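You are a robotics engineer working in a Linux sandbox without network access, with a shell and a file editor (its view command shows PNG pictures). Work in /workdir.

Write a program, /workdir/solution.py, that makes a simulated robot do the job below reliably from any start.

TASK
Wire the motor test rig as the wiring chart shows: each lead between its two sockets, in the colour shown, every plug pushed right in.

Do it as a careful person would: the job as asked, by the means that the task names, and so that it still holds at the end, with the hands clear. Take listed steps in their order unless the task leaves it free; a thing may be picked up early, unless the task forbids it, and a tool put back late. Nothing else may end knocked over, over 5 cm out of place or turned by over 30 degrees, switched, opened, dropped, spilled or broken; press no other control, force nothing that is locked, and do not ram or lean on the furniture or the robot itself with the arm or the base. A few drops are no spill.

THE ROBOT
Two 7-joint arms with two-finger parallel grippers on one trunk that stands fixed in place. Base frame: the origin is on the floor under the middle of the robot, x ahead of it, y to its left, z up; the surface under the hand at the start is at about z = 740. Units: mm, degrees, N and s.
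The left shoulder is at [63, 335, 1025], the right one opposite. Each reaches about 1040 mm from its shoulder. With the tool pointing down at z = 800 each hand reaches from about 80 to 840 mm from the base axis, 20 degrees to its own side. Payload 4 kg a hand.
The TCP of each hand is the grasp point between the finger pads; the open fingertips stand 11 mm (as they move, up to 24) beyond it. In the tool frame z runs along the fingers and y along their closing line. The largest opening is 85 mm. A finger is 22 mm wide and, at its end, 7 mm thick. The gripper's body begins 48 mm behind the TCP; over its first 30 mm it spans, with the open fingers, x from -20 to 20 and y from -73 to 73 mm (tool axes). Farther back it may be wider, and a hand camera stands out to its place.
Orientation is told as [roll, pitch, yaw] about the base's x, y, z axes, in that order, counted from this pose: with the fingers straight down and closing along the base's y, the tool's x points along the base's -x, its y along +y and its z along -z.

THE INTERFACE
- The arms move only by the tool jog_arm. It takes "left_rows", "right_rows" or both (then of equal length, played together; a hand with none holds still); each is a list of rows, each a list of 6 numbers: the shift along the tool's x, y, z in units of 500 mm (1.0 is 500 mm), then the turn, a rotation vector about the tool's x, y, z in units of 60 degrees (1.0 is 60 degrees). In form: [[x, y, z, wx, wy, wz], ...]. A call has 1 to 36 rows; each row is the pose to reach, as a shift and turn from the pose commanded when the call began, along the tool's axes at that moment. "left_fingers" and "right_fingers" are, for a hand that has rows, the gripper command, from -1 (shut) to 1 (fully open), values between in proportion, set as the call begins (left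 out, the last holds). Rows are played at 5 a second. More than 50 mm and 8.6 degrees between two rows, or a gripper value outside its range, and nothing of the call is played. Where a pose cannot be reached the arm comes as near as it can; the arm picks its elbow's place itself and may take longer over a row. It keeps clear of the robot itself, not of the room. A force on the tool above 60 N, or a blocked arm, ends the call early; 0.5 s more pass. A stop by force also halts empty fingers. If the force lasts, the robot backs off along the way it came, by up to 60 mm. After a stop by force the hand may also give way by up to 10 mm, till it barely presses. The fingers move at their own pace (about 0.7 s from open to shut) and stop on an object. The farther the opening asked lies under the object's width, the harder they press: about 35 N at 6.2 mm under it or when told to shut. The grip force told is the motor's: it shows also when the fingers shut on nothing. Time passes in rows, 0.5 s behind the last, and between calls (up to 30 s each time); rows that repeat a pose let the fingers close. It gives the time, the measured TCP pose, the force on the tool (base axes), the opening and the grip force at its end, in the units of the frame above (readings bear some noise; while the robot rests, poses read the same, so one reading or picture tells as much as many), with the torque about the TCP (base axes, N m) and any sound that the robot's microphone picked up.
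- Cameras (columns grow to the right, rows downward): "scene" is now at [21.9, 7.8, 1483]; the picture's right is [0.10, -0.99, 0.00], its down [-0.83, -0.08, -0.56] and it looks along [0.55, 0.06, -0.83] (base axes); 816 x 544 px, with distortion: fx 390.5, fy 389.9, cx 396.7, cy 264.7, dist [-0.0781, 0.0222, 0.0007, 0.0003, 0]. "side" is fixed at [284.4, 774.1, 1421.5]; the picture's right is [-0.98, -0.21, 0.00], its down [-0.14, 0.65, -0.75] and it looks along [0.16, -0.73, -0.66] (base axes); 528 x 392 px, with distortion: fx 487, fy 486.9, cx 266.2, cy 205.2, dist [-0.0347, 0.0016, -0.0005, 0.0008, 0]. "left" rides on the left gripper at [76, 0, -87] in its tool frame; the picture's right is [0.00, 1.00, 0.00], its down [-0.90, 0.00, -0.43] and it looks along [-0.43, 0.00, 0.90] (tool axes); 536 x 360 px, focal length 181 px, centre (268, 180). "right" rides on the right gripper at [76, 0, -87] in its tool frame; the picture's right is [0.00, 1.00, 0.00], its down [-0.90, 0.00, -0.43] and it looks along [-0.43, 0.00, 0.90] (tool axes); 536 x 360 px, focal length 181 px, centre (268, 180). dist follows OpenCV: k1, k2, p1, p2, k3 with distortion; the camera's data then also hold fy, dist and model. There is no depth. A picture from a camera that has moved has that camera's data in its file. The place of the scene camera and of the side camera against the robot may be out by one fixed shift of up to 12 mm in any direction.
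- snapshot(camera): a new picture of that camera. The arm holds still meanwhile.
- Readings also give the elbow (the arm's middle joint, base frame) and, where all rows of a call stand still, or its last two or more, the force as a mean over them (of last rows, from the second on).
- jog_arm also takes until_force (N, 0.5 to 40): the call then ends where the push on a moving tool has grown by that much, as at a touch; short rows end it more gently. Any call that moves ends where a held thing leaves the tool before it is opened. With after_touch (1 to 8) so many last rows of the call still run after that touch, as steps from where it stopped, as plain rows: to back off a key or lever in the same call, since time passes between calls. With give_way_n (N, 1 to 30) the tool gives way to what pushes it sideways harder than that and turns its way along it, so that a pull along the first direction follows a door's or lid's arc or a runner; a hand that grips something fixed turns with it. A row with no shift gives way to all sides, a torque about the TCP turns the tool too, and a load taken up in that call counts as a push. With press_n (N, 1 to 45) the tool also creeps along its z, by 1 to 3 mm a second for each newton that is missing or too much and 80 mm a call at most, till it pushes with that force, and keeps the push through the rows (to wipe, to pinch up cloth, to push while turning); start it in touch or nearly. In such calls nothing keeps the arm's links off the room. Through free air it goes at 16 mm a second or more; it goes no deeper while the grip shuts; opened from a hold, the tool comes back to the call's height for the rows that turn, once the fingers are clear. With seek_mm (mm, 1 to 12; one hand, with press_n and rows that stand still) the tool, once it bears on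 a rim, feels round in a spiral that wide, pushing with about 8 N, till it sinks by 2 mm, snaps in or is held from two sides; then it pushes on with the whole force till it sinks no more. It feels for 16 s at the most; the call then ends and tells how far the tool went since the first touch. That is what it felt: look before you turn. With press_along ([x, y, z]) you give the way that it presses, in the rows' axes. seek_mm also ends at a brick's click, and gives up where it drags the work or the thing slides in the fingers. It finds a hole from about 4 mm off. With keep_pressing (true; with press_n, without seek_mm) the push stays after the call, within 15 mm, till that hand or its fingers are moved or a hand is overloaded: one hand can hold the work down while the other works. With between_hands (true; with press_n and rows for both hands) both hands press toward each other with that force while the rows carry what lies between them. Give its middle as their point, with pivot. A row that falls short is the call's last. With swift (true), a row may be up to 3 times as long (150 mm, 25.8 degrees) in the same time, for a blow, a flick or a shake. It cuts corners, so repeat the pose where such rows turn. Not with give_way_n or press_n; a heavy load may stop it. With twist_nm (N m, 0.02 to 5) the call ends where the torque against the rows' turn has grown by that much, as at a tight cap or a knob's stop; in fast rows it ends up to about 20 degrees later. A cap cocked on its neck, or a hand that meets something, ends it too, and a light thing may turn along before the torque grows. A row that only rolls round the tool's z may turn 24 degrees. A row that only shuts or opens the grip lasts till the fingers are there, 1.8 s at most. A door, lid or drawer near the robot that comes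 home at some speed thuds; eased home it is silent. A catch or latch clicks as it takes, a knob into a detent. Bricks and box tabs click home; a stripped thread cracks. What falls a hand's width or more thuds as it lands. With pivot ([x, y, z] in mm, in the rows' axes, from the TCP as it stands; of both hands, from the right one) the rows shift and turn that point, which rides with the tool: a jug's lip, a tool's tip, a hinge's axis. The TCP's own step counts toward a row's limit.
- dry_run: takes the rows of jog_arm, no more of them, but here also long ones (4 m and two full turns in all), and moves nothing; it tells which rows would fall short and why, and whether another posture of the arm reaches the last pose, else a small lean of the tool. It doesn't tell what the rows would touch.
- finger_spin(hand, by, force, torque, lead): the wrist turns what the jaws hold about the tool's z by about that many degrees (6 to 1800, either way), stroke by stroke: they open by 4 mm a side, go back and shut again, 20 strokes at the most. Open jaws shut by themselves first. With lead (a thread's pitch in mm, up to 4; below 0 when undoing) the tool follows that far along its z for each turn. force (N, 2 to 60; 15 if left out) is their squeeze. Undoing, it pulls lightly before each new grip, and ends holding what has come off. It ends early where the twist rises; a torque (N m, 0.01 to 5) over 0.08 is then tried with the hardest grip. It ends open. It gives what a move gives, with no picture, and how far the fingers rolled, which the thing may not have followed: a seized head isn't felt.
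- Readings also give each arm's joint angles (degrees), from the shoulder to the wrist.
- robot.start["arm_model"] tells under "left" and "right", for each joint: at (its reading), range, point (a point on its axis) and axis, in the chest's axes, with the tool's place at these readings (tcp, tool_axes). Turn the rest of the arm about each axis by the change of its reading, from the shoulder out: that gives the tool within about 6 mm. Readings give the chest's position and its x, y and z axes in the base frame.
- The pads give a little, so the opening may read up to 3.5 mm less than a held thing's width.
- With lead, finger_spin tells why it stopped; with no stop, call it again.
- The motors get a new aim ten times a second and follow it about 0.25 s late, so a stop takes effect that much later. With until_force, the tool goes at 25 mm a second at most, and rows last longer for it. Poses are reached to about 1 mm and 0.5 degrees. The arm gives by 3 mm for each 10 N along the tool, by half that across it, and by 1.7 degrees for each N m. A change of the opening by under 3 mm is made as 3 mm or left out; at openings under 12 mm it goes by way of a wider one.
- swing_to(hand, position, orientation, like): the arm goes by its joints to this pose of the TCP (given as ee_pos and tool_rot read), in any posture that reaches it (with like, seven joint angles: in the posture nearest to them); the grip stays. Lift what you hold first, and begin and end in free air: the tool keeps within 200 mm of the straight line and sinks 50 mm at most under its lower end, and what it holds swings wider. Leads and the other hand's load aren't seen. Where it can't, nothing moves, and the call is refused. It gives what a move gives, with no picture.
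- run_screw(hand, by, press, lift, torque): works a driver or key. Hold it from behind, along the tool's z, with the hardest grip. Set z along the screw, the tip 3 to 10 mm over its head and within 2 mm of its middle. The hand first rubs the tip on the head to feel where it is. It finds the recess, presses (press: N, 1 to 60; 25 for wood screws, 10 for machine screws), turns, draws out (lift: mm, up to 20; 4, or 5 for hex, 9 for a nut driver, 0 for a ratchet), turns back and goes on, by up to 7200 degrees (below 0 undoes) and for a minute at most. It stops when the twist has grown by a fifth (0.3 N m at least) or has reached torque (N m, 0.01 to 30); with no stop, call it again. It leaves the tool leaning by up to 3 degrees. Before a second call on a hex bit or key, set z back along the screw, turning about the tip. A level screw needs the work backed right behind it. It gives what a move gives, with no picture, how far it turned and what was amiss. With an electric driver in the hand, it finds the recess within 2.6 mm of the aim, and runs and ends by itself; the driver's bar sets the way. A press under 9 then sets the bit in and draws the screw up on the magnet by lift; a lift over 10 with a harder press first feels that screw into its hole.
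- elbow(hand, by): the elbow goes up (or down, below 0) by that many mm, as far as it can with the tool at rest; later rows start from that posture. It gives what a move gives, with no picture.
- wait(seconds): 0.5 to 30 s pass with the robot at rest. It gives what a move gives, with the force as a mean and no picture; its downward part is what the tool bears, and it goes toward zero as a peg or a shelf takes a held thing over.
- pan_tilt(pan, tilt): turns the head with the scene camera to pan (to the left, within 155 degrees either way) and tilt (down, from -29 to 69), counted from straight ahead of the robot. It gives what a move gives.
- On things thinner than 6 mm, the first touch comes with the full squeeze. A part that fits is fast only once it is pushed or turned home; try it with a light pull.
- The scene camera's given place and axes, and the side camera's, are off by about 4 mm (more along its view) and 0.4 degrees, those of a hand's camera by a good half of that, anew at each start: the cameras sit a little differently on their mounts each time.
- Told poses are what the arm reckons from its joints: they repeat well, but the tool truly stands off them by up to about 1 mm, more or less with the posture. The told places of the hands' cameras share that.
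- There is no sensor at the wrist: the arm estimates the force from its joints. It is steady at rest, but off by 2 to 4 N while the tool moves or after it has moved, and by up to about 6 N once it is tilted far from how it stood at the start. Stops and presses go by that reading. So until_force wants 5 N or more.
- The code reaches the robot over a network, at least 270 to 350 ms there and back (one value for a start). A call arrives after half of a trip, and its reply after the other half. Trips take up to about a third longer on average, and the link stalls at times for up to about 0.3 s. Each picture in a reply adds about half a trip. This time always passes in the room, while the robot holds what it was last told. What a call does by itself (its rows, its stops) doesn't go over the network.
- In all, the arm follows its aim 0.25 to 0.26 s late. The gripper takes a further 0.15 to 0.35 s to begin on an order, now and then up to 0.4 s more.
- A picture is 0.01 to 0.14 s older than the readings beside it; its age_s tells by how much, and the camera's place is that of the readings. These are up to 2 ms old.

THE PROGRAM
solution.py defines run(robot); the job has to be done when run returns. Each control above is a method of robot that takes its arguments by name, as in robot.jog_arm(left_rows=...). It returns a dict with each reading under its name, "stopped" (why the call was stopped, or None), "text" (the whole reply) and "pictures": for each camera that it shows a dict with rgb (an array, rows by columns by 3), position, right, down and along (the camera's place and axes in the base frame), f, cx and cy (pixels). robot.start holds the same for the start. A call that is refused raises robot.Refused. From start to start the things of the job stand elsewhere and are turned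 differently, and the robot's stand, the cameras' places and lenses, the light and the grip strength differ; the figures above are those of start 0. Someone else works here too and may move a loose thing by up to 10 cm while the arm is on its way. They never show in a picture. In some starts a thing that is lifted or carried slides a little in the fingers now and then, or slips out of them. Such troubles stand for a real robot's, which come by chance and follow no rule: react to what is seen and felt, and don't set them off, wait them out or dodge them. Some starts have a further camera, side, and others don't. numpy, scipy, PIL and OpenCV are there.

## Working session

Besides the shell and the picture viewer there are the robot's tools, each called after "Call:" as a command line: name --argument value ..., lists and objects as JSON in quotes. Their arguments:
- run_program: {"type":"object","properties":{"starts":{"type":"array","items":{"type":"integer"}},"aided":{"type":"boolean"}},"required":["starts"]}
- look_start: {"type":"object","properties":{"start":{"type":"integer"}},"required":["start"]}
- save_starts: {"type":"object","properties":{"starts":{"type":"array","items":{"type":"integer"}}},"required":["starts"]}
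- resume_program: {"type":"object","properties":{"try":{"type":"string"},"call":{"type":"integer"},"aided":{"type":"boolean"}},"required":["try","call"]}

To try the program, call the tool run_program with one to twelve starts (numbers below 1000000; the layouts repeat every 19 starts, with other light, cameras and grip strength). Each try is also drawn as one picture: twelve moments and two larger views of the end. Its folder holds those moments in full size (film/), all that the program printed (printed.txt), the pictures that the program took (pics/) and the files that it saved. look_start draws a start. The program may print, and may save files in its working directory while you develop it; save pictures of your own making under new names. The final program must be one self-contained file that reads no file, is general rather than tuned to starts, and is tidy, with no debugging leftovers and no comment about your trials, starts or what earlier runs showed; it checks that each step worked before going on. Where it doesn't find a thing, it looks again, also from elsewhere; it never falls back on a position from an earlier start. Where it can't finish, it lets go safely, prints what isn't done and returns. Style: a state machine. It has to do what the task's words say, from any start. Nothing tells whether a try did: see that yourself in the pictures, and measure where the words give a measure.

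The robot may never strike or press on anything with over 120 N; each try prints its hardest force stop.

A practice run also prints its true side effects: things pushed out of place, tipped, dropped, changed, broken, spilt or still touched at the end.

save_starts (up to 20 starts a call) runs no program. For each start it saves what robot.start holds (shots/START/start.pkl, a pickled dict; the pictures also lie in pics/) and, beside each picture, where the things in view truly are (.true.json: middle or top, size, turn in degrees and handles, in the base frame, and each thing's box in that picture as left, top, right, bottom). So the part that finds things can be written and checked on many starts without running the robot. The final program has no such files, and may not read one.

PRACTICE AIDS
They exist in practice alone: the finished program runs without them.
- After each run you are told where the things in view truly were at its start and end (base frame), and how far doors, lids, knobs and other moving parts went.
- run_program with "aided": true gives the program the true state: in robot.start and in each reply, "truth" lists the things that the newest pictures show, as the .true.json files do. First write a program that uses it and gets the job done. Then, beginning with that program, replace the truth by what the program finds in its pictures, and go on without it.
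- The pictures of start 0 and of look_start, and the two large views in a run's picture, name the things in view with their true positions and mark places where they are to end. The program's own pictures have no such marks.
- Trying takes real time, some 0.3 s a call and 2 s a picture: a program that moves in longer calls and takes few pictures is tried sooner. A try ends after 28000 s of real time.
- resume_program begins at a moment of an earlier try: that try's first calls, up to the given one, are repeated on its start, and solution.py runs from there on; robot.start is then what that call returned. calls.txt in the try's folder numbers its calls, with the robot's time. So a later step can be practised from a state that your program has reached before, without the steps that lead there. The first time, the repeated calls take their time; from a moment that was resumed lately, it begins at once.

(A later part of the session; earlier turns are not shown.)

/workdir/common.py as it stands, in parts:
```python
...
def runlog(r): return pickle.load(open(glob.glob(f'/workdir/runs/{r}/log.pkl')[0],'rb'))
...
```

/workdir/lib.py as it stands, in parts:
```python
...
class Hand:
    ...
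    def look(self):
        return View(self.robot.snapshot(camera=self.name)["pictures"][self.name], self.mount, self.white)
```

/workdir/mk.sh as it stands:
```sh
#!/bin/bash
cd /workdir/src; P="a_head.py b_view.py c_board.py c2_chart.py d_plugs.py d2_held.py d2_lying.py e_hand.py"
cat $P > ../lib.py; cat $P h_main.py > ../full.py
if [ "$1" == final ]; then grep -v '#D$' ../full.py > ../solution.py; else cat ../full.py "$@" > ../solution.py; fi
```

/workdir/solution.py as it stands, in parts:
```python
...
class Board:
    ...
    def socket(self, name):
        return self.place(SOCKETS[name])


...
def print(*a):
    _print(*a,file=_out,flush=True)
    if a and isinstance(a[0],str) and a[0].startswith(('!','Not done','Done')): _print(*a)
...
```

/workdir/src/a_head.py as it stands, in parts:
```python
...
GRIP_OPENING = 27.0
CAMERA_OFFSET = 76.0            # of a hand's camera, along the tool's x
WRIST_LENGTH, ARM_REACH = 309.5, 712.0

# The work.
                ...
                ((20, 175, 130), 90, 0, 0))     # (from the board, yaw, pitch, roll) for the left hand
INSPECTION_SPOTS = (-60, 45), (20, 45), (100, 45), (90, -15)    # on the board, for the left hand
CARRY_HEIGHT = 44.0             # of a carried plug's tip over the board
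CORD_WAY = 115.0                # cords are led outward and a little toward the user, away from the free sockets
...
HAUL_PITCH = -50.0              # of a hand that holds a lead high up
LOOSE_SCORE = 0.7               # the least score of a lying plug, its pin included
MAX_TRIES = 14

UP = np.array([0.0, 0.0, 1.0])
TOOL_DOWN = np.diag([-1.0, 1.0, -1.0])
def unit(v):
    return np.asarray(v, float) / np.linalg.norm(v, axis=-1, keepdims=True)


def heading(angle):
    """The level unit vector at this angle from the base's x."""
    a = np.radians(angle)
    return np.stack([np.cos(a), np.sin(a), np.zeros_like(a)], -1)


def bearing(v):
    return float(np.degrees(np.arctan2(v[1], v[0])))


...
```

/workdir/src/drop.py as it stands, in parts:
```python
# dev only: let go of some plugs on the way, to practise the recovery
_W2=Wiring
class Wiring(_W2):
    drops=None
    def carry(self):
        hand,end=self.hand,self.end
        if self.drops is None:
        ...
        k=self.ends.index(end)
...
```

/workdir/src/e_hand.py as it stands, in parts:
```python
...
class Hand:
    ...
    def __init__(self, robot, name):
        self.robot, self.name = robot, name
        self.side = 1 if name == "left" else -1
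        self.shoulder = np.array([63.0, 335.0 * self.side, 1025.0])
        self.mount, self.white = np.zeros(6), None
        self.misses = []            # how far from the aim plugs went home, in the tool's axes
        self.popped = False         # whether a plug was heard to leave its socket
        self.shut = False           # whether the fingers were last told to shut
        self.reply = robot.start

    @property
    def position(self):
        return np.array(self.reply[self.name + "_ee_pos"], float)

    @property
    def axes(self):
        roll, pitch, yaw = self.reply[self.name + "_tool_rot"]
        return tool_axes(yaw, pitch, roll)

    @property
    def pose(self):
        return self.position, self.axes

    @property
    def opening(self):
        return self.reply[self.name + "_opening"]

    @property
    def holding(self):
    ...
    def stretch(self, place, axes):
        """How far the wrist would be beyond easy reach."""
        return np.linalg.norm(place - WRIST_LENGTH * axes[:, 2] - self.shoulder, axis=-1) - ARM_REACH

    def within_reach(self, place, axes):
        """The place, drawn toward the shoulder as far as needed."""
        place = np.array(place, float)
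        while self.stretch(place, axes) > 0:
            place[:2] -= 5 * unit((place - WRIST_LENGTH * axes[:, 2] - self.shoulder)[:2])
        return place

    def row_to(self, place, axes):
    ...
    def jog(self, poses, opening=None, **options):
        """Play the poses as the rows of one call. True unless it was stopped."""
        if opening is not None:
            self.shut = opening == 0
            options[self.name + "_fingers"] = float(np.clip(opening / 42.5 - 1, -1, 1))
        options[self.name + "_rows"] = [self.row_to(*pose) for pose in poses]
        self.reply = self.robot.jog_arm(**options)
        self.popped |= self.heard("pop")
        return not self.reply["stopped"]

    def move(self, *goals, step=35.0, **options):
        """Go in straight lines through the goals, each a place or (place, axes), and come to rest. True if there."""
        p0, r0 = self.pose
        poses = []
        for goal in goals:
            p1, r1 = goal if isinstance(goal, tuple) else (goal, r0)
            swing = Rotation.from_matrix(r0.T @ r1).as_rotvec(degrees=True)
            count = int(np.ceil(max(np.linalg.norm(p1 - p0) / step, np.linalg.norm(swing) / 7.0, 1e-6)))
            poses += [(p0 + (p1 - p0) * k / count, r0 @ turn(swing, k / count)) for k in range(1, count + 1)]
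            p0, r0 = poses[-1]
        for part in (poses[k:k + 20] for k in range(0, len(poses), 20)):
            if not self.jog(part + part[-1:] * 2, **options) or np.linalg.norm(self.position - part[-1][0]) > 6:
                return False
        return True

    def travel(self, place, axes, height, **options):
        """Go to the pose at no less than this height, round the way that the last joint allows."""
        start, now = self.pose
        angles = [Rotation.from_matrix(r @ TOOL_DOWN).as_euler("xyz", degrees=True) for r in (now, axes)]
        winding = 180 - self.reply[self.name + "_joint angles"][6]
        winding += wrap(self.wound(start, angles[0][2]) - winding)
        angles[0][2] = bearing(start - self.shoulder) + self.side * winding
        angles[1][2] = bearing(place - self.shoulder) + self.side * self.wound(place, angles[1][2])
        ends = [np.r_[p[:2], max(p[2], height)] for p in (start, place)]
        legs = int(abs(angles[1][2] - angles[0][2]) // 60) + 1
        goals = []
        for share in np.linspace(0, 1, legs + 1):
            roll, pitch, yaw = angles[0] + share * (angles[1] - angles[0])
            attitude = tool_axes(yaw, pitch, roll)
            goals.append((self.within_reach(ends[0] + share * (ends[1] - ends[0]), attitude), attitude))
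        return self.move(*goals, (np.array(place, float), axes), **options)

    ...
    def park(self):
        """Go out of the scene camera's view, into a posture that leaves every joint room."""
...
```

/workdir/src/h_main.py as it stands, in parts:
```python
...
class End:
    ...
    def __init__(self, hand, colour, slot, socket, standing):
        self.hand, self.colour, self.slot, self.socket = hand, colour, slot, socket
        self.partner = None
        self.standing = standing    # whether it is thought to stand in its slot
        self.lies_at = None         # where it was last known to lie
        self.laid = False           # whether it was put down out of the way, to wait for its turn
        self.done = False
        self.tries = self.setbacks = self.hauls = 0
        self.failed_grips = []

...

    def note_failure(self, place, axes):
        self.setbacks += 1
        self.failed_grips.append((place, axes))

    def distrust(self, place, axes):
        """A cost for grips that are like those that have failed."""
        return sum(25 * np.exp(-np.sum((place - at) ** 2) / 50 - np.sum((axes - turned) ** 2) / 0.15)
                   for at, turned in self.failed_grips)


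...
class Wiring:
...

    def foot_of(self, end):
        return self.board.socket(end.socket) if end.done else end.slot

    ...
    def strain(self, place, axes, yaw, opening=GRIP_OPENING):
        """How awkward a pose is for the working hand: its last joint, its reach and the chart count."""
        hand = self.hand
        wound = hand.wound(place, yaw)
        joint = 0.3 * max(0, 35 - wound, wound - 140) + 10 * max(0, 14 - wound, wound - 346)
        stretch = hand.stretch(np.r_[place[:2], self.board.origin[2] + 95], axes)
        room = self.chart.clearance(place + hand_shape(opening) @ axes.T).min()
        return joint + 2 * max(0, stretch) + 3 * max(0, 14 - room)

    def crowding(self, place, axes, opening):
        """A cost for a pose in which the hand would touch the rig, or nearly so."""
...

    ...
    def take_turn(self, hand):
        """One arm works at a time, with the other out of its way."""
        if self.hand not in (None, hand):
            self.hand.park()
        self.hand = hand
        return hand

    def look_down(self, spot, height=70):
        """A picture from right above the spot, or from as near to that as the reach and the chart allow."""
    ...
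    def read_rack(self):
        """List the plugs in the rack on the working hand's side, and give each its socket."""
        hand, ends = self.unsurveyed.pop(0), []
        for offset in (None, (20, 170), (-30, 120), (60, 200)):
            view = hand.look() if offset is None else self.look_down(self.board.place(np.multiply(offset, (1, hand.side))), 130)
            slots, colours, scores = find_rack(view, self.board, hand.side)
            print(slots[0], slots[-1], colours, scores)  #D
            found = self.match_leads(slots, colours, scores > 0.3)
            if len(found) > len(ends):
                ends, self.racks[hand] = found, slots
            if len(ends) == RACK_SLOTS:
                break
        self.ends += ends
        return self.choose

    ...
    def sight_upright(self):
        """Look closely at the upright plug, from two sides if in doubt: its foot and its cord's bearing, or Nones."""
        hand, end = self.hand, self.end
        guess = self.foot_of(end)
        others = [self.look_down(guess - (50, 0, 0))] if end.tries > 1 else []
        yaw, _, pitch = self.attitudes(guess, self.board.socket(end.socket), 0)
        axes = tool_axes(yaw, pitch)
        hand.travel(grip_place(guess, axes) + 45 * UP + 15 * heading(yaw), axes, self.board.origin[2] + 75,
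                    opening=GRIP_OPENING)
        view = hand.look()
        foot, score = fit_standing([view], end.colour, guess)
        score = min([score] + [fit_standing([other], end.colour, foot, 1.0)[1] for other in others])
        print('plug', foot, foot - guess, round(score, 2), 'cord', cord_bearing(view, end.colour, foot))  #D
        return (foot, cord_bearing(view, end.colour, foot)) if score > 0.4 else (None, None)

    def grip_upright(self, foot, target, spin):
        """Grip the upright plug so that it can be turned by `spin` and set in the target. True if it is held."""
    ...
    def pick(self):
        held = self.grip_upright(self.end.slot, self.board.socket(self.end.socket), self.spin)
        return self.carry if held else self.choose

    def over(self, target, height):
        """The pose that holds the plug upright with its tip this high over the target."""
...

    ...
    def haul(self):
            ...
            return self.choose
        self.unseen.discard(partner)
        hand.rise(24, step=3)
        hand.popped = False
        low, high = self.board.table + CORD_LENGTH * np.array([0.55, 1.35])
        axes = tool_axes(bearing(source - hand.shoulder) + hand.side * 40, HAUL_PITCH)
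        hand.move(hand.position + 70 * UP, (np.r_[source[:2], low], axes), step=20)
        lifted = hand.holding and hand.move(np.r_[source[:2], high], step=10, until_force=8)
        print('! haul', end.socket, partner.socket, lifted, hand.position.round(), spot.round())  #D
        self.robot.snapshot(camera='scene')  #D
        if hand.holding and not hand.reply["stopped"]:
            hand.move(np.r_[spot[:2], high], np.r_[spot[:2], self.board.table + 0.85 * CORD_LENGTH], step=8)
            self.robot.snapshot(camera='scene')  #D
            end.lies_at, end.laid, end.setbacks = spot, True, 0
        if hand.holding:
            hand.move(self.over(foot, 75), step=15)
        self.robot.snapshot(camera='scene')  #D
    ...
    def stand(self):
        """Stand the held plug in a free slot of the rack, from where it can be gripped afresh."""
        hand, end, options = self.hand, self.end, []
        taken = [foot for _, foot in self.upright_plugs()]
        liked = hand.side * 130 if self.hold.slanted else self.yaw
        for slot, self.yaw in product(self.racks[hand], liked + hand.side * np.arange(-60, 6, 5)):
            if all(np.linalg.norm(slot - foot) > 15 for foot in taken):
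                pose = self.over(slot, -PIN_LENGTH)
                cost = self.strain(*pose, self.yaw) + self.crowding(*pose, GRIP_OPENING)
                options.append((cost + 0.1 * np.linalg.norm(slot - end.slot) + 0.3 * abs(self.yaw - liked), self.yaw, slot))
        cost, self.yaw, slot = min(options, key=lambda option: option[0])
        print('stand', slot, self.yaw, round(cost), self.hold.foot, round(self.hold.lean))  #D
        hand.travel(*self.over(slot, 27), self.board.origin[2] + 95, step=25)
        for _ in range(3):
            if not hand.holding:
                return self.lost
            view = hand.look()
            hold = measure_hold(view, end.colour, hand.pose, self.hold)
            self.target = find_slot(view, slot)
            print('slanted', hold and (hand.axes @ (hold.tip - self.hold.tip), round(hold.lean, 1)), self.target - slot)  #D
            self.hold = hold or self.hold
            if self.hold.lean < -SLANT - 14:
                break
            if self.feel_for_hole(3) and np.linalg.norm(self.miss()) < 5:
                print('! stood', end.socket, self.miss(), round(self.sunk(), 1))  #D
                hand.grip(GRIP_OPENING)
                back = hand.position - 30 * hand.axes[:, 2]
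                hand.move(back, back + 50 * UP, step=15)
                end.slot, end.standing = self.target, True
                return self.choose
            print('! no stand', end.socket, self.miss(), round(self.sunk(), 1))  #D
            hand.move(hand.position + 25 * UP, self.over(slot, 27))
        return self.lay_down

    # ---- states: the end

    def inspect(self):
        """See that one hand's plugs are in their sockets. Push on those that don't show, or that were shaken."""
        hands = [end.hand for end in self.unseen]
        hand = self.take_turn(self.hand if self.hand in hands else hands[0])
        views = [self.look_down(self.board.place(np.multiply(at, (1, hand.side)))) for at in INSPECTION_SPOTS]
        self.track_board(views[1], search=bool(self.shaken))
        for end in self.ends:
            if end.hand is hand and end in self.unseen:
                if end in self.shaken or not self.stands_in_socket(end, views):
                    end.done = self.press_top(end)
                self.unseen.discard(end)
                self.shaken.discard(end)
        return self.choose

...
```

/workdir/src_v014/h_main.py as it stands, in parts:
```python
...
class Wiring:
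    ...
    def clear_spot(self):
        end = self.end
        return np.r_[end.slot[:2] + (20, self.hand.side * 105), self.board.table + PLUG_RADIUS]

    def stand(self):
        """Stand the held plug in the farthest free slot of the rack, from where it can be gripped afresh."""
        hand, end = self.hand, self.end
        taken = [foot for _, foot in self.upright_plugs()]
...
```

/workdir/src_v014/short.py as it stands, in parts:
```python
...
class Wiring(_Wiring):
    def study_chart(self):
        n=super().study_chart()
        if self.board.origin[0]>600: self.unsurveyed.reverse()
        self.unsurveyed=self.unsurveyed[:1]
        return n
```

```bash
cd /workdir && cp -r src src_v017 && python - <<'E'
def sub(p,*pairs):
    s=open(p).read()
    for old,new in pairs:
        assert s.count(old)==1,(p,old,s.count(old))
        s=s.replace(old,new)
    open(p,'w').write(s)
sub('src/a_head.py',
('WRIST_LENGTH, ARM_REACH = 309.5, 712.0\n','WRIST_LENGTH = 309.5\nARM_REACH = 280.0, 712.0        # between which the wrist is at ease, from the shoulder\n'),
('LOOSE_SCORE = 0.7               # the least score of a lying plug, its pin included\n',
 'UPRIGHT_SCORE = 0.3             # the least score of a standing plug\nLOOSE_SCORE = 0.7               # and of a lying one, its pin included\n'))
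sub('src/e_hand.py',
('''        self.shut = False           # whether the fingers were last told to shut
''','''        self.shut = False           # whether the fingers were last told to shut
        self.fell_short = False     # whether a pose was out of reach since the arm was last parked
'''),
('''    @property
    def bias(self):''','''    @property
    def joints(self):
        return self.reply[self.name + "_joint angles"]

    @property
    def cramped(self):
        """Whether the arm has drifted into a poor posture, as with its wrist bent the other way."""
        return self.fell_short or self.joints[5] < 10

    @property
    def bias(self):'''),
('''        """How far the wrist would be beyond easy reach."""
        return np.linalg.norm(place - WRIST_LENGTH * axes[:, 2] - self.shoulder, axis=-1) - ARM_REACH
''','''        """How much too far from the shoulder the wrist would be, or too near to it."""
        distance = np.linalg.norm(place - WRIST_LENGTH * axes[:, 2] - self.shoulder, axis=-1)
        return np.maximum(distance - ARM_REACH[1], ARM_REACH[0] - distance)
'''),
('''        """The place, drawn toward the shoulder as far as needed."""
        place = np.array(place, float)
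        while self.stretch(place, axes) > 0:
            place[:2] -= 5 * unit((place - WRIST_LENGTH * axes[:, 2] - self.shoulder)[:2])
        return place
''','''        """The place, shifted on its level toward the shoulder or away from it as far as needed."""
        wrist = place - WRIST_LENGTH * axes[:, 2] - self.shoulder
        near, far = np.sqrt(np.maximum(np.square(ARM_REACH) - wrist[2] ** 2, 0))
        distance = np.linalg.norm(wrist[:2])
        return place + (np.clip(distance, near, far) - distance) * heading(bearing(wrist))
'''),
('''        """Play the poses as the rows of one call. True unless it was stopped."""''',
 '''        """Play the poses as the rows of one call. True unless it ended early."""'''),
('''        return not self.reply["stopped"]

''','''        short = "out of reach" in self.reply["text"]
        self.fell_short |= short
        return not (short or self.reply["stopped"])

'''),
('''        """Go in straight lines through the goals, each a place or (place, axes), and come to rest. True if there."""''',
 '''        """Go straight from goal to goal, each a place or (place, axes), and come to rest. True if it got there."""'''),
('''            if not self.jog(part + part[-1:] * 2, **options) or np.linalg.norm(self.position - part[-1][0]) > 6:
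                return False
        return True
''','''            if not self.jog(part + part[-1:] * 2, **options):
                break
        near = np.linalg.norm(self.position - p0) < 6 and np.abs(self.axes - r0).max() < 0.08
        return near and not self.reply["stopped"]
'''),
('winding = 180 - self.reply[self.name + "_joint angles"][6]','winding = 180 - self.joints[6]'),
('''            pass

''','''            pass
        self.fell_short = False

'''))
sub('src/h_main.py',
('''        stretch = hand.stretch(np.r_[place[:2], self.board.origin[2] + 95], axes)
''','''        stretch = hand.stretch(np.array([place, np.r_[place[:2], self.board.origin[2] + 95]]), axes).max()
'''),
('''        if self.hand not in (None, hand):
            self.hand.park()
''','''        if self.hand is not None and (self.hand is not hand or hand.cramped):
            self.hand.park()
'''),
('''"""One arm works at a time, with the other out of its way."""''','''"""One arm works at a time, from a good posture and with the other out of its way."""'''),
('if score > 0.4 else (None, None)','if score > UPRIGHT_SCORE else (None, None)'),
('''        held = self.grip_upright(self.end.slot, self.board.socket(self.end.socket), self.spin)
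        return self.carry if held else self.choose
''','''        end = self.end
        if self.grip_upright(end.slot, self.board.socket(end.socket), self.spin):
            return self.carry
        end.standing = end.setbacks % 2 == 1    # after every second failure it is searched for afresh
        return self.choose
'''),
('''                cost = self.strain(*pose, self.yaw) + self.crowding(*pose, GRIP_OPENING)
                options.append((cost + 0.1 * np.linalg.norm(slot - end.slot) + 0.3 * abs(self.yaw - liked), self.yaw, slot))
        cost, self.yaw, slot = min(options, key=lambda option: option[0])
        print('stand', slot, self.yaw, round(cost), self.hold.foot, round(self.hold.lean))  #D
        hand.travel(*self.over(slot, 27), self.board.origin[2] + 95, step=25)
        for _ in range(3):
''','''                cost = self.strain(*pose, self.yaw) + self.crowding(*pose, GRIP_OPENING) + end.distrust(slot)
                cost += 0.1 * np.linalg.norm(slot - end.slot) + 0.3 * abs(self.yaw - liked)
                options.append((cost, self.yaw, slot))
        _, self.yaw, slot = min(options, key=lambda option: option[0])
        print('stand', slot, self.yaw, round(_), self.hold.foot, round(self.hold.lean))  #D
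        arrived = hand.travel(*self.over(slot, 27), self.board.origin[2] + 95, step=25)
        for _ in range(3 if arrived else 0):
'''),
('''            hand.move(hand.position + 25 * UP, self.over(slot, 27))
        return self.lay_down
''','''            hand.move(hand.position + 25 * UP, self.over(slot, 27))
        end.note_failure(slot)
        return self.lay_down
'''),
('''    def note_failure(self, place, axes):
        self.setbacks += 1
        self.failed_grips.append((place, axes))

    def distrust(self, place, axes):
        """A cost for grips that are like those that have failed."""
''','''    def note_failure(self, place, axes=TOOL_DOWN):
        self.setbacks += 1
        self.failures.append((place, axes))

    def distrust(self, place, axes=TOOL_DOWN):
        """A cost for grips and slots that are like those that have failed."""
'''),
('for at, turned in self.failed_grips)','for at, turned in self.failures)'),
('self.failed_grips = []','self.failures = []'),
)
E
./mk.sh final; awk 'length>120{print FILENAME":"FNR": "length}' solution.py; grep -n "within_reach\|ARM_REACH" solution.py
```

```text
solution.py:932: 121
solution.py:1027: 128
solution.py:1126: 124
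48:ARM_REACH = 280.0, 712.0        # between which the wrist is at ease, from the shoulder
744:        return np.maximum(distance - ARM_REACH[1], ARM_REACH[0] - distance)
746:    def within_reach(self, place, axes):
749:        near, far = np.sqrt(np.maximum(np.square(ARM_REACH) - wrist[2] ** 2, 0))
800:            goals.append((self.within_reach(ends[0] + share * (ends[1] - ends[0]), attitude), attitude))
978:        place = hand.within_reach(np.r_[spot[:2], height] - CAMERA_OFFSET * axes[:, 0], axes)
1008:            place = hand.within_reach(self.board.origin + np.multiply(offset, (1, side, 1)), axes)
```

```bash
cd /workdir && sed -n '932p;1027p;1126p' solution.py; python - <<'E'
from common import *
import glob,collections
L=runlog('017_start2')
print(collections.Counter(t['name'] for t in L[0][2]['truth']))
for t in L[0][2]['truth']:
    if 'plug' not in t['name'] and 'lead' not in t['name']: print(t)
E
grep -h "^searched" runs/01[0-7]*/log.txt | head -20; ls runs/017_start2; ls runs | wc -l
```

```text
            height[(x > x0 - margin) & (x < x1 + margin) & (y > y0 - margin) & (y < y1 + margin)] = board.origin[2] + top
            view = hand.look() if offset is None else self.look_down(self.board.place(np.multiply(offset, (1, hand.side))), 130)
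        way = np.clip(hand.side * bearing(foot - self.board.socket(end.socket)), CORD_WAY + hand.side * self.board.yaw, 150)
Counter({'yellow plug': 4, 'yellow lead': 2, 'blue lead': 2, 'blue plug': 2, 'black plug': 2, 'red plug': 2, 'black lead': 1, 'red lead': 1})
searched [  2. 102.   0.   0.] 0 0
calls.txt
film
film.png
log.pkl
log.txt
pics
printed.txt
solution.py
77
```

```bash
cd /workdir && python - <<'E'
def sub(p,*pairs):
    s=open(p).read()
    for old,new in pairs:
        assert s.count(old)==1,(p,old,s.count(old))
        s=s.replace(old,new)
    open(p,'w').write(s)
sub('src/h_main.py',
('''            height[(x > x0 - margin) & (x < x1 + margin) & (y > y0 - margin) & (y < y1 + margin)] = board.origin[2] + top
''','''            covered = (x > x0 - margin) & (x < x1 + margin) & (y > y0 - margin) & (y < y1 + margin)
            height[covered] = board.origin[2] + top
'''),
('''        for offset in (None, (20, 170), (-30, 120), (60, 200)):
            view = hand.look() if offset is None else self.look_down(self.board.place(np.multiply(offset, (1, hand.side))), 130)
''','''        for spot in (None,) + RACK_SPOTS:
            view = hand.look() if spot is None else self.look_down(self.on_own_side(spot), 130)
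'''),
('''        way = np.clip(hand.side * bearing(foot - self.board.socket(end.socket)), CORD_WAY + hand.side * self.board.yaw, 150)
''','''        way = hand.side * bearing(foot - self.board.socket(end.socket))
        way = np.clip(way, CORD_WAY + hand.side * self.board.yaw, 150)
'''),
('''        views = [self.look_down(self.board.place(np.multiply(at, (1, hand.side)))) for at in INSPECTION_SPOTS]
''','''        views = [self.look_down(self.on_own_side(spot)) for spot in INSPECTION_SPOTS]
'''),
('''    def foot_of(self, end):''','''    def on_own_side(self, spot):
        """The place of a spot of the board that is given for the left hand, mirrored for the right one."""
        return self.board.place(np.multiply(spot, (1, self.hand.side)))

    def foot_of(self, end):'''))
sub('src/a_head.py',
('''INSPECTION_SPOTS = (-60, 45), (20, 45), (100, 45), (90, -15)    # on the board, for the left hand
''','''RACK_SPOTS = (20, 170), (-30, 120), (60, 200)                   # to look down on, in the board's frame
INSPECTION_SPOTS = (-60, 45), (20, 45), (100, 45), (90, -15)
'''))
sub('src/short.py',("if self.board.origin[0]>600: self.unsurveyed.reverse()","self.unsurveyed.reverse()"))
sub('src/drop.py',("SEED=0","SEED=1"))
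E
sed -i "s/print('! haul', end.socket, partner.socket, lifted, hand.position.round(), spot.round())/print('! haul', end.socket, lifted)/; s/print('! stood', end.socket, self.miss(), round(self.sunk(), 1))/print('! stood', end.socket, round(self.sunk()))/" src/h_main.py
./mk.sh short.py drop.py dev.py && python -c "import solution"
```

```text
(no output)
```

Call:
run_program --starts '[0,4,5,8,9,13,16,18]' --aided true

```text
start 0: the program ran to its end; ended at 700 s after 320 calls; force stops 0; side effects: none; picture: runs/018_start0/film.png
truly, at the start (base frame, mm): yellow lead middle [396.0, 383.0, 748.0]; yellow plug middle [376.0, 280.0, 766.0], turned 90.0 degrees; yellow plug middle [416.0, 280.0, 766.0], turned 90.0 degrees; blue lead middle [476.0, 382.0, 748.0]; blue plug middle [456.0, 280.0, 766.0], turned 90.0 degrees; blue plug middle [496.0, 280.0, 766.0], turned 90.0 degrees; black lead middle [556.0, 383.0, 748.0]; black plug middle [536.0, 280.0, 766.0], turned 90.0 degrees; black plug middle [576.0, 280.0, 766.0], turned 90.0 degrees; red lead middle [636.0, 383.0, 748.0]; red plug middle [616.0, 280.0, 766.0], turned 90.0 degrees; red plug middle [656.0, 280.0, 766.0], turned 90.0 degrees; yellow lead middle [396.0, -173.0, 748.0]; yellow plug middle [376.0, -70.0, 766.0], turned -90.0 degrees; yellow plug middle [416.0, -70.0, 766.0], turned -90.0 degrees; blue lead middle [476.0, -173.0, 748.0]
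truly, at the end (base frame, mm): yellow lead middle [396.0, 383.0, 748.0]; yellow plug middle [376.0, 280.0, 766.0], turned 90.0 degrees; yellow plug middle [416.0, 280.0, 766.0], turned 90.0 degrees; blue lead middle [476.0, 382.0, 748.0]; blue plug middle [456.0, 280.0, 766.0], turned 90.0 degrees; blue plug middle [496.0, 280.0, 766.0], turned 90.0 degrees; black lead middle [556.0, 383.0, 748.0]; black plug middle [536.0, 280.0, 766.0], turned 90.0 degrees; black plug middle [576.0, 280.0, 766.0], turned 90.0 degrees; red lead middle [636.0, 383.0, 748.0]; red plug middle [616.0, 280.0, 766.0], turned 90.0 degrees; red plug middle [656.0, 280.0, 766.0], turned 90.0 degrees; yellow lead middle [422.0, -35.0, 768.0]; yellow plug middle [463.0, 17.0, 783.0], turned -134.0 degrees; yellow plug middle [518.0, 57.0, 782.0], turned -136.0 degrees; blue lead middle [422.0, -40.0, 769.0]
! lost MOTOR 2 -
! MOTOR 2 - slanted
! stood MOTOR 2 - 12
! top B+ True 1.7
! lost PWM
! PWM endwise
! bad loose grip 32.9 11
! PWM endwise
! bad loose grip 33.2 12
! haul PWM True
! stood SIG 13
! PWM slanted
! stood PWM 16
! top PWM True 1.5
Not done: no plug is home in BATTERY -, BATTERY +, IN, GND, A+, A-, MOTOR 1 +, MOTOR 1 -

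start 4: the program ran to its end; ended at 935 s after 399 calls; force stops 0; side effects: none; picture: runs/018_start4/film.png
truly, at the start (base frame, mm): yellow lead middle [496.0, 283.0, 748.0]; yellow plug middle [476.0, 180.0, 766.0], turned 90.0 degrees; yellow plug middle [516.0, 180.0, 766.0], turned 90.0 degrees; blue lead middle [576.0, 283.0, 748.0]; blue plug middle [556.0, 180.0, 766.0], turned 90.0 degrees; blue plug middle [596.0, 180.0, 766.0], turned 90.0 degrees; black lead middle [656.0, 283.0, 748.0]; black plug middle [636.0, 180.0, 766.0], turned 90.0 degrees; black plug middle [676.0, 180.0, 766.0], turned 90.0 degrees; red lead middle [736.0, 283.0, 748.0]; red plug middle [716.0, 180.0, 766.0], turned 90.0 degrees; red plug middle [756.0, 180.0, 766.0], turned 90.0 degrees; yellow lead middle [496.0, -272.0, 748.0]; yellow plug middle [476.0, -170.0, 766.0], turned -90.0 degrees; yellow plug middle [516.0, -170.0, 766.0], turned -90.0 degrees; blue lead middle [576.0, -273.0, 748.0]
truly, at the end (base frame, mm): yellow lead middle [496.0, 283.0, 748.0]; yellow plug middle [476.0, 180.0, 766.0], turned 90.0 degrees; yellow plug middle [516.0, 180.0, 766.0], turned 90.0 degrees; blue lead middle [576.0, 283.0, 748.0]; blue plug middle [556.0, 180.0, 766.0], turned 90.0 degrees; blue plug middle [596.0, 180.0, 766.0], turned 90.0 degrees; black lead middle [656.0, 283.0, 748.0]; black plug middle [636.0, 180.0, 766.0], turned 90.0 degrees; black plug middle [676.0, 180.0, 766.0], turned 90.0 degrees; red lead middle [736.0, 283.0, 748.0]; red plug middle [716.0, 180.0, 766.0], turned 90.0 degrees; red plug middle [756.0, 180.0, 766.0], turned 90.0 degrees; yellow lead middle [536.0, -158.0, 765.0]; yellow plug middle [550.0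, -89.0, 783.0], turned -131.0 degrees; yellow plug middle [604.0, -48.0, 783.0], turned -125.0 degrees; blue lead middle [502.0, -137.0, 771.0]
! lost B-
! POP 90
! haul B- True
! B- slanted
! stood B- 13
! lost V+
! V+ endwise
! bad loose grip 59.5 10
! V+ endwise
! bad loose grip 34.0 7
! haul V+ True
! stood OUT 15
! V+ slanted
! stood V+ 11
! V+ across
! V+ slanted
! stood V+ 14
Not done: no plug is home in BATTERY -, BATTERY +, IN, GND, A+, A-, MOTOR 1 +, MOTOR 1 -

start 5: the program ran to its end; ended at 633 s after 295 calls; force stops 0; side effects: none; picture: runs/018_start5/film.png
truly, at the start (base frame, mm): yellow lead middle [396.0, 383.0, 748.0]; yellow plug middle [376.0, 280.0, 766.0], turned 90.0 degrees; yellow plug middle [416.0, 280.0, 766.0], turned 90.0 degrees; blue lead middle [476.0, 382.0, 748.0]; blue plug middle [456.0, 280.0, 766.0], turned 90.0 degrees; blue plug middle [496.0, 280.0, 766.0], turned 90.0 degrees; black lead middle [556.0, 383.0, 748.0]; black plug middle [536.0, 280.0, 766.0], turned 90.0 degrees; black plug middle [576.0, 280.0, 766.0], turned 90.0 degrees; red lead middle [636.0, 383.0, 748.0]; red plug middle [616.0, 280.0, 766.0], turned 90.0 degrees; red plug middle [656.0, 280.0, 766.0], turned 90.0 degrees; yellow lead middle [396.0, -173.0, 748.0]; yellow plug middle [376.0, -70.0, 766.0], turned -90.0 degrees; yellow plug middle [416.0, -70.0, 766.0], turned -90.0 degrees; blue lead middle [476.0, -173.0, 748.0]
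truly, at the end (base frame, mm): yellow lead middle [396.0, 383.0, 748.0]; yellow plug middle [376.0, 280.0, 766.0], turned 90.0 degrees; yellow plug middle [416.0, 280.0, 766.0], turned 90.0 degrees; blue lead middle [476.0, 382.0, 748.0]; blue plug middle [456.0, 280.0, 766.0], turned 90.0 degrees; blue plug middle [496.0, 280.0, 766.0], turned 90.0 degrees; black lead middle [556.0, 383.0, 748.0]; black plug middle [536.0, 280.0, 766.0], turned 90.0 degrees; black plug middle [576.0, 280.0, 766.0], turned 90.0 degrees; red lead middle [636.0, 383.0, 748.0]; red plug middle [616.0, 280.0, 766.0], turned 90.0 degrees; red plug middle [656.0, 280.0, 766.0], turned 90.0 degrees; yellow lead middle [408.0, -69.0, 766.0]; yellow plug middle [418.0, -2.0, 783.0], turned -122.0 degrees; yellow plug middle [465.0, 47.0, 783.0], turned -112.0 degrees; blue lead middle [399.0, -72.0, 765.0]
! lost MOTOR 2 -
! MOTOR 2 - endwise
! bad loose grip 13.3 4
! MOTOR 2 - across
! MOTOR 2 - slanted
! MOTOR 2 - slanted
! stood MOTOR 2 - 14
! lost OUT
! OUT slanted
! stood OUT 15
! top OUT True 1.3
Not done: no plug is home in BATTERY -, BATTERY +, IN, GND, A+, A-, MOTOR 1 +, MOTOR 1 -

start 8: the program ran to its end; ended at 687 s after 321 calls; force stops 0; side effects: none; picture: runs/018_start8/film.png
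truly, at the start (base frame, mm): yellow lead middle [396.0, 383.0, 748.0]; yellow plug middle [376.0, 280.0, 766.0], turned 90.0 degrees; yellow plug middle [416.0, 280.0, 766.0], turned 90.0 degrees; blue lead middle [476.0, 383.0, 748.0]; blue plug middle [456.0, 280.0, 766.0], turned 90.0 degrees; blue plug middle [496.0, 280.0, 766.0], turned 90.0 degrees; black lead middle [556.0, 383.0, 748.0]; black plug middle [536.0, 280.0, 766.0], turned 90.0 degrees; black plug middle [576.0, 280.0, 766.0], turned 90.0 degrees; red lead middle [636.0, 383.0, 748.0]; red plug middle [616.0, 280.0, 766.0], turned 90.0 degrees; red plug middle [656.0, 280.0, 766.0], turned 90.0 degrees; yellow lead middle [396.0, -172.0, 748.0]; yellow plug middle [376.0, -70.0, 766.0], turned -90.0 degrees; yellow plug middle [416.0, -70.0, 766.0], turned -90.0 degrees; blue lead middle [476.0, -173.0, 748.0]
truly, at the end (base frame, mm): yellow lead middle [396.0, 383.0, 748.0]; yellow plug middle [376.0, 280.0, 766.0], turned 90.0 degrees; yellow plug middle [416.0, 280.0, 766.0], turned 90.0 degrees; blue lead middle [476.0, 383.0, 748.0]; blue plug middle [456.0, 280.0, 766.0], turned 90.0 degrees; blue plug middle [496.0, 280.0, 766.0], turned 90.0 degrees; black lead middle [556.0, 383.0, 748.0]; black plug middle [536.0, 280.0, 766.0], turned 90.0 degrees; black plug middle [576.0, 280.0, 766.0], turned 90.0 degrees; red lead middle [636.0, 383.0, 748.0]; red plug middle [616.0, 280.0, 766.0], turned 90.0 degrees; red plug middle [656.0, 280.0, 766.0], turned 90.0 degrees; yellow lead middle [412.0, 27.0, 775.0]; yellow plug middle [447.0, 24.0, 782.0], turned -122.0 degrees; yellow plug middle [499.0, 67.0, 783.0], turned -120.0 degrees; blue lead middle [411.0, -21.0, 775.0]
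! lost MOTOR 2 -
! MOTOR 2 - across
! MOTOR 2 - slanted
! stood MOTOR 2 - 11
! top MOTOR 2 - True 1.0
! lost MOTOR 2 +
! MOTOR 2 + across
! MOTOR 2 + slanted
! stood MOTOR 2 + 12
! MOTOR 2 + slanted
! stood MOTOR 2 + 13
! top MOTOR 2 + True 1.0
Not done: no plug is home in BATTERY -, BATTERY +, IN, GND, A+, A-, MOTOR 1 +, MOTOR 1 -

start 9: the program ran to its end; ended at 697 s after 301 calls; force stops 0; side effects: none; picture: runs/018_start9/film.png
truly, at the start (base frame, mm): yellow lead middle [396.0, 333.0, 748.0]; yellow plug middle [376.0, 230.0, 766.0], turned 90.0 degrees; yellow plug middle [416.0, 230.0, 766.0], turned 90.0 degrees; blue lead middle [476.0, 333.0, 748.0]; blue plug middle [456.0, 230.0, 766.0], turned 90.0 degrees; blue plug middle [496.0, 230.0, 766.0], turned 90.0 degrees; black lead middle [556.0, 333.0, 748.0]; black plug middle [536.0, 230.0, 766.0], turned 90.0 degrees; black plug middle [576.0, 230.0, 766.0], turned 90.0 degrees; red lead middle [636.0, 333.0, 748.0]; red plug middle [616.0, 230.0, 766.0], turned 90.0 degrees; red plug middle [656.0, 230.0, 766.0], turned 90.0 degrees; yellow lead middle [396.0, -222.0, 748.0]; yellow plug middle [376.0, -120.0, 766.0], turned -90.0 degrees; yellow plug middle [416.0, -120.0, 766.0], turned -90.0 degrees; blue lead middle [476.0, -223.0, 748.0]
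truly, at the end (base frame, mm): yellow lead middle [396.0, 333.0, 748.0]; yellow plug middle [376.0, 230.0, 766.0], turned 90.0 degrees; yellow plug middle [416.0, 230.0, 766.0], turned 90.0 degrees; blue lead middle [476.0, 333.0, 748.0]; blue plug middle [456.0, 230.0, 766.0], turned 90.0 degrees; blue plug middle [496.0, 230.0, 766.0], turned 90.0 degrees; black lead middle [556.0, 333.0, 748.0]; black plug middle [536.0, 230.0, 766.0], turned 90.0 degrees; black plug middle [576.0, 230.0, 766.0], turned 90.0 degrees; red lead middle [636.0, 333.0, 748.0]; red plug middle [616.0, 230.0, 766.0], turned 90.0 degrees; red plug middle [656.0, 230.0, 766.0], turned 90.0 degrees; yellow lead middle [472.0, -128.0, 764.0]; yellow plug middle [455.0, -57.0, 783.0], turned -140.0 degrees; yellow plug middle [507.0, -13.0, 783.0], turned -128.0 degrees; blue lead middle [405.0, -97.0, 770.0]
! lost B-
! POP 92
! haul B- True
! B- slanted
! stood B- 15
! lost V+
! V+ slanted
! V+ slanted
! stood V+ 12
! top V+ True 0.5
Not done: no plug is home in BATTERY -, BATTERY +, IN, GND, A+, A-, MOTOR 1 +, MOTOR 1 -

start 13: the program ran to its end; ended at 620 s after 294 calls; force stops 0; side effects: none; picture: runs/018_start13/film.png
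truly, at the start (base frame, mm): yellow lead middle [446.0, 183.0, 748.0]; yellow plug middle [426.0, 80.0, 766.0], turned 90.0 degrees; yellow plug middle [466.0, 80.0, 766.0], turned 90.0 degrees; blue lead middle [526.0, 183.0, 748.0]; blue plug middle [506.0, 80.0, 766.0], turned 90.0 degrees; blue plug middle [546.0, 80.0, 766.0], turned 90.0 degrees; black lead middle [606.0, 183.0, 748.0]; black plug middle [586.0, 80.0, 766.0], turned 90.0 degrees; black plug middle [626.0, 80.0, 766.0], turned 90.0 degrees; red lead middle [686.0, 183.0, 748.0]; red plug middle [666.0, 80.0, 766.0], turned 90.0 degrees; red plug middle [706.0, 80.0, 766.0], turned 90.0 degrees; yellow lead middle [446.0, -372.0, 748.0]; yellow plug middle [426.0, -270.0, 766.0], turned -90.0 degrees; yellow plug middle [466.0, -270.0, 766.0], turned -90.0 degrees; blue lead middle [526.0, -373.0, 748.0]
truly, at the end (base frame, mm): yellow lead middle [446.0, 183.0, 748.0]; yellow plug middle [426.0, 80.0, 766.0], turned 90.0 degrees; yellow plug middle [466.0, 80.0, 766.0], turned 90.0 degrees; blue lead middle [526.0, 183.0, 748.0]; blue plug middle [506.0, 80.0, 766.0], turned 90.0 degrees; blue plug middle [546.0, 80.0, 766.0], turned 90.0 degrees; black lead middle [606.0, 183.0, 748.0]; black plug middle [586.0, 80.0, 766.0], turned 90.0 degrees; black plug middle [626.0, 80.0, 766.0], turned 90.0 degrees; red lead middle [686.0, 183.0, 748.0]; red plug middle [666.0, 80.0, 766.0], turned 90.0 degrees; red plug middle [706.0, 80.0, 766.0], turned 90.0 degrees; yellow lead middle [485.0, -271.0, 767.0]; yellow plug middle [493.0, -201.0, 783.0], turned -131.0 degrees; yellow plug middle [546.0, -158.0, 783.0], turned -124.0 degrees; blue lead middle [480.0, -274.0, 764.0]
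! lost MOTOR 2 +
! MOTOR 2 + slanted
! stood MOTOR 2 + 14
! lost OUT
! OUT across
! bad loose grip 22.1 5
! OUT across
! bad loose grip 22.1 13
! POP 223
! haul OUT True
! OUT slanted
! stood OUT 14
Not done: no plug is home in BATTERY -, BATTERY +, IN, GND, A+, A-, MOTOR 1 +, MOTOR 1 -

start 16: the program ran to its end; ended at 1497 s after 721 calls; force stops 1, the hardest at 60 N; side effects: none; picture: runs/018_start16/film.png
truly, at the start (base frame, mm): yellow lead middle [396.0, 333.0, 748.0]; yellow plug middle [376.0, 230.0, 766.0], turned 90.0 degrees; yellow plug middle [416.0, 230.0, 766.0], turned 90.0 degrees; blue lead middle [476.0, 332.0, 748.0]; blue plug middle [456.0, 230.0, 766.0], turned 90.0 degrees; blue plug middle [496.0, 230.0, 766.0], turned 90.0 degrees; black lead middle [556.0, 333.0, 748.0]; black plug middle [536.0, 230.0, 766.0], turned 90.0 degrees; black plug middle [576.0, 230.0, 766.0], turned 90.0 degrees; red lead middle [636.0, 333.0, 748.0]; red plug middle [616.0, 230.0, 766.0], turned 90.0 degrees; red plug middle [656.0, 230.0, 766.0], turned 90.0 degrees; yellow lead middle [396.0, -223.0, 748.0]; yellow plug middle [376.0, -120.0, 766.0], turned -90.0 degrees; yellow plug middle [416.0, -120.0, 766.0], turned -90.0 degrees; blue lead middle [476.0, -223.0, 748.0]
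truly, at the end (base frame, mm): yellow lead middle [396.0, 333.0, 748.0]; yellow plug middle [376.0, 230.0, 766.0], turned 90.0 degrees; yellow plug middle [416.0, 230.0, 766.0], turned 90.0 degrees; blue lead middle [476.0, 332.0, 748.0]; blue plug middle [456.0, 230.0, 766.0], turned 90.0 degrees; blue plug middle [496.0, 230.0, 766.0], turned 90.0 degrees; black lead middle [556.0, 333.0, 748.0]; black plug middle [536.0, 230.0, 766.0], turned 90.0 degrees; black plug middle [576.0, 230.0, 766.0], turned 90.0 degrees; red lead middle [636.0, 333.0, 748.0]; red plug middle [616.0, 230.0, 766.0], turned 90.0 degrees; red plug middle [656.0, 230.0, 766.0], turned 90.0 degrees; yellow lead middle [414.0, -74.0, 767.0]; yellow plug middle [488.0, -89.0, 746.0], turned -133.0 degrees; yellow plug middle [493.0, 2.0, 783.0], turned -125.0 degrees; blue lead middle [396.0, -65.0, 774.0]
! lost MOTOR 2 +
! MOTOR 2 + slanted
! POP 75
! stood MOTOR 2 + 9
! top MOTOR 2 - False -4.0
! top B+ False 0.3
! MOTOR 2 - slanted
! bad loose grip 26.9 32
! MOTOR 2 - endwise
! bad loose grip 57.9 35
! MOTOR 2 - endwise
! bad loose grip 58.4 10
! B+ endwise
! bad loose grip 58.4 35
! B+ endwise
! bad loose grip 33.6 8
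! B+ slanted
! bad loose grip 33.3 28
! haul MOTOR 2 + True
! stood B- 15
! MOTOR 2 + slanted
! stood MOTOR 2 + 15
! top MOTOR 2 + True 0.2
! lost SIG
! POP 335
! haul SIG True
! SIG slanted
! stood SIG 14
! MOTOR 2 - slanted
! bad loose grip 27.5 26
! MOTOR 2 - slanted
! bad loose grip 27.5 25
! MOTOR 2 - across
! bad loose grip 30.4 19
! MOTOR 2 - across
! bad loose grip 17.6 16
! MOTOR 2 - slanted
! bad loose grip 27.5 28
! MOTOR 2 - slanted
! bad loose grip 23.7 20
! MOTOR 2 - across
! bad loose grip 27.5 17
! MOTOR 2 - across
! bad loose grip 17.6 21
! MOTOR 2 - slanted
! bad loose grip 32.8 18
! MOTOR 2 - across
! bad loose grip 24.8 21
! B+ slanted
! bad loose grip 27.5 25
! B+ slanted
! bad loose grip 27.5 18
! B+ across
! bad loose grip 21.1 18
! B+ across
! bad loose grip 32.8 15
! B+ slanted
! bad loose grip 26.4 24
! B+ across
! bad loose grip 23.7 19
! B+ slanted
! bad loose grip 26.9 18
! B+ across
! bad loose grip 23.7 28
! B+ across
! bad loose grip 22.4 15
! B+ slanted
! bad loose grip 29.1 17
Not done: no plug is home in BATTERY -, BATTERY +, IN, GND, A+, A-, B+, MOTOR 1 +, MOTOR 1 -, MOTOR 2 -

start 18: the program ran to its end; ended at 528 s after 260 calls; force stops 0; side effects: none; picture: runs/018_start18/film.png
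truly, at the start (base frame, mm): yellow lead middle [346.0, 183.0, 748.0]; yellow plug middle [326.0, 80.0, 766.0], turned 90.0 degrees; yellow plug middle [366.0, 80.0, 766.0], turned 90.0 degrees; blue lead middle [426.0, 183.0, 748.0]; blue plug middle [406.0, 80.0, 766.0], turned 90.0 degrees; blue plug middle [446.0, 80.0, 766.0], turned 90.0 degrees; black lead middle [506.0, 183.0, 748.0]; black plug middle [486.0, 80.0, 766.0], turned 90.0 degrees; black plug middle [526.0, 80.0, 766.0], turned 90.0 degrees; red lead middle [586.0, 183.0, 748.0]; red plug middle [566.0, 80.0, 766.0], turned 90.0 degrees; red plug middle [606.0, 80.0, 766.0], turned 90.0 degrees; yellow lead middle [346.0, -372.0, 748.0]; yellow plug middle [326.0, -270.0, 766.0], turned -90.0 degrees; yellow plug middle [366.0, -270.0, 766.0], turned -90.0 degrees; blue lead middle [426.0, -373.0, 748.0]
truly, at the end (base frame, mm): yellow lead middle [346.0, 183.0, 748.0]; yellow plug middle [326.0, 80.0, 766.0], turned 90.0 degrees; yellow plug middle [366.0, 80.0, 766.0], turned 90.0 degrees; blue lead middle [426.0, 183.0, 748.0]; blue plug middle [406.0, 80.0, 766.0], turned 90.0 degrees; blue plug middle [446.0, 80.0, 766.0], turned 90.0 degrees; black lead middle [506.0, 183.0, 748.0]; black plug middle [486.0, 80.0, 766.0], turned 90.0 degrees; black plug middle [526.0, 80.0, 766.0], turned 90.0 degrees; red lead middle [586.0, 183.0, 748.0]; red plug middle [566.0, 80.0, 766.0], turned 90.0 degrees; red plug middle [606.0, 80.0, 766.0], turned 90.0 degrees; yellow lead middle [372.0, -270.0, 768.0]; yellow plug middle [377.0, -197.0, 783.0], turned -123.0 degrees; yellow plug middle [431.0, -155.0, 783.0], turned -118.0 degrees; blue lead middle [362.0, -270.0, 764.0]
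! lost PWM
! PWM slanted
! stood PWM 16
! lost OUT
! OUT endwise
! OUT slanted
! stood OUT 13
Not done: no plug is home in BATTERY -, BATTERY +, IN, GND, A+, A-, MOTOR 1 +, MOTOR 1 -
```

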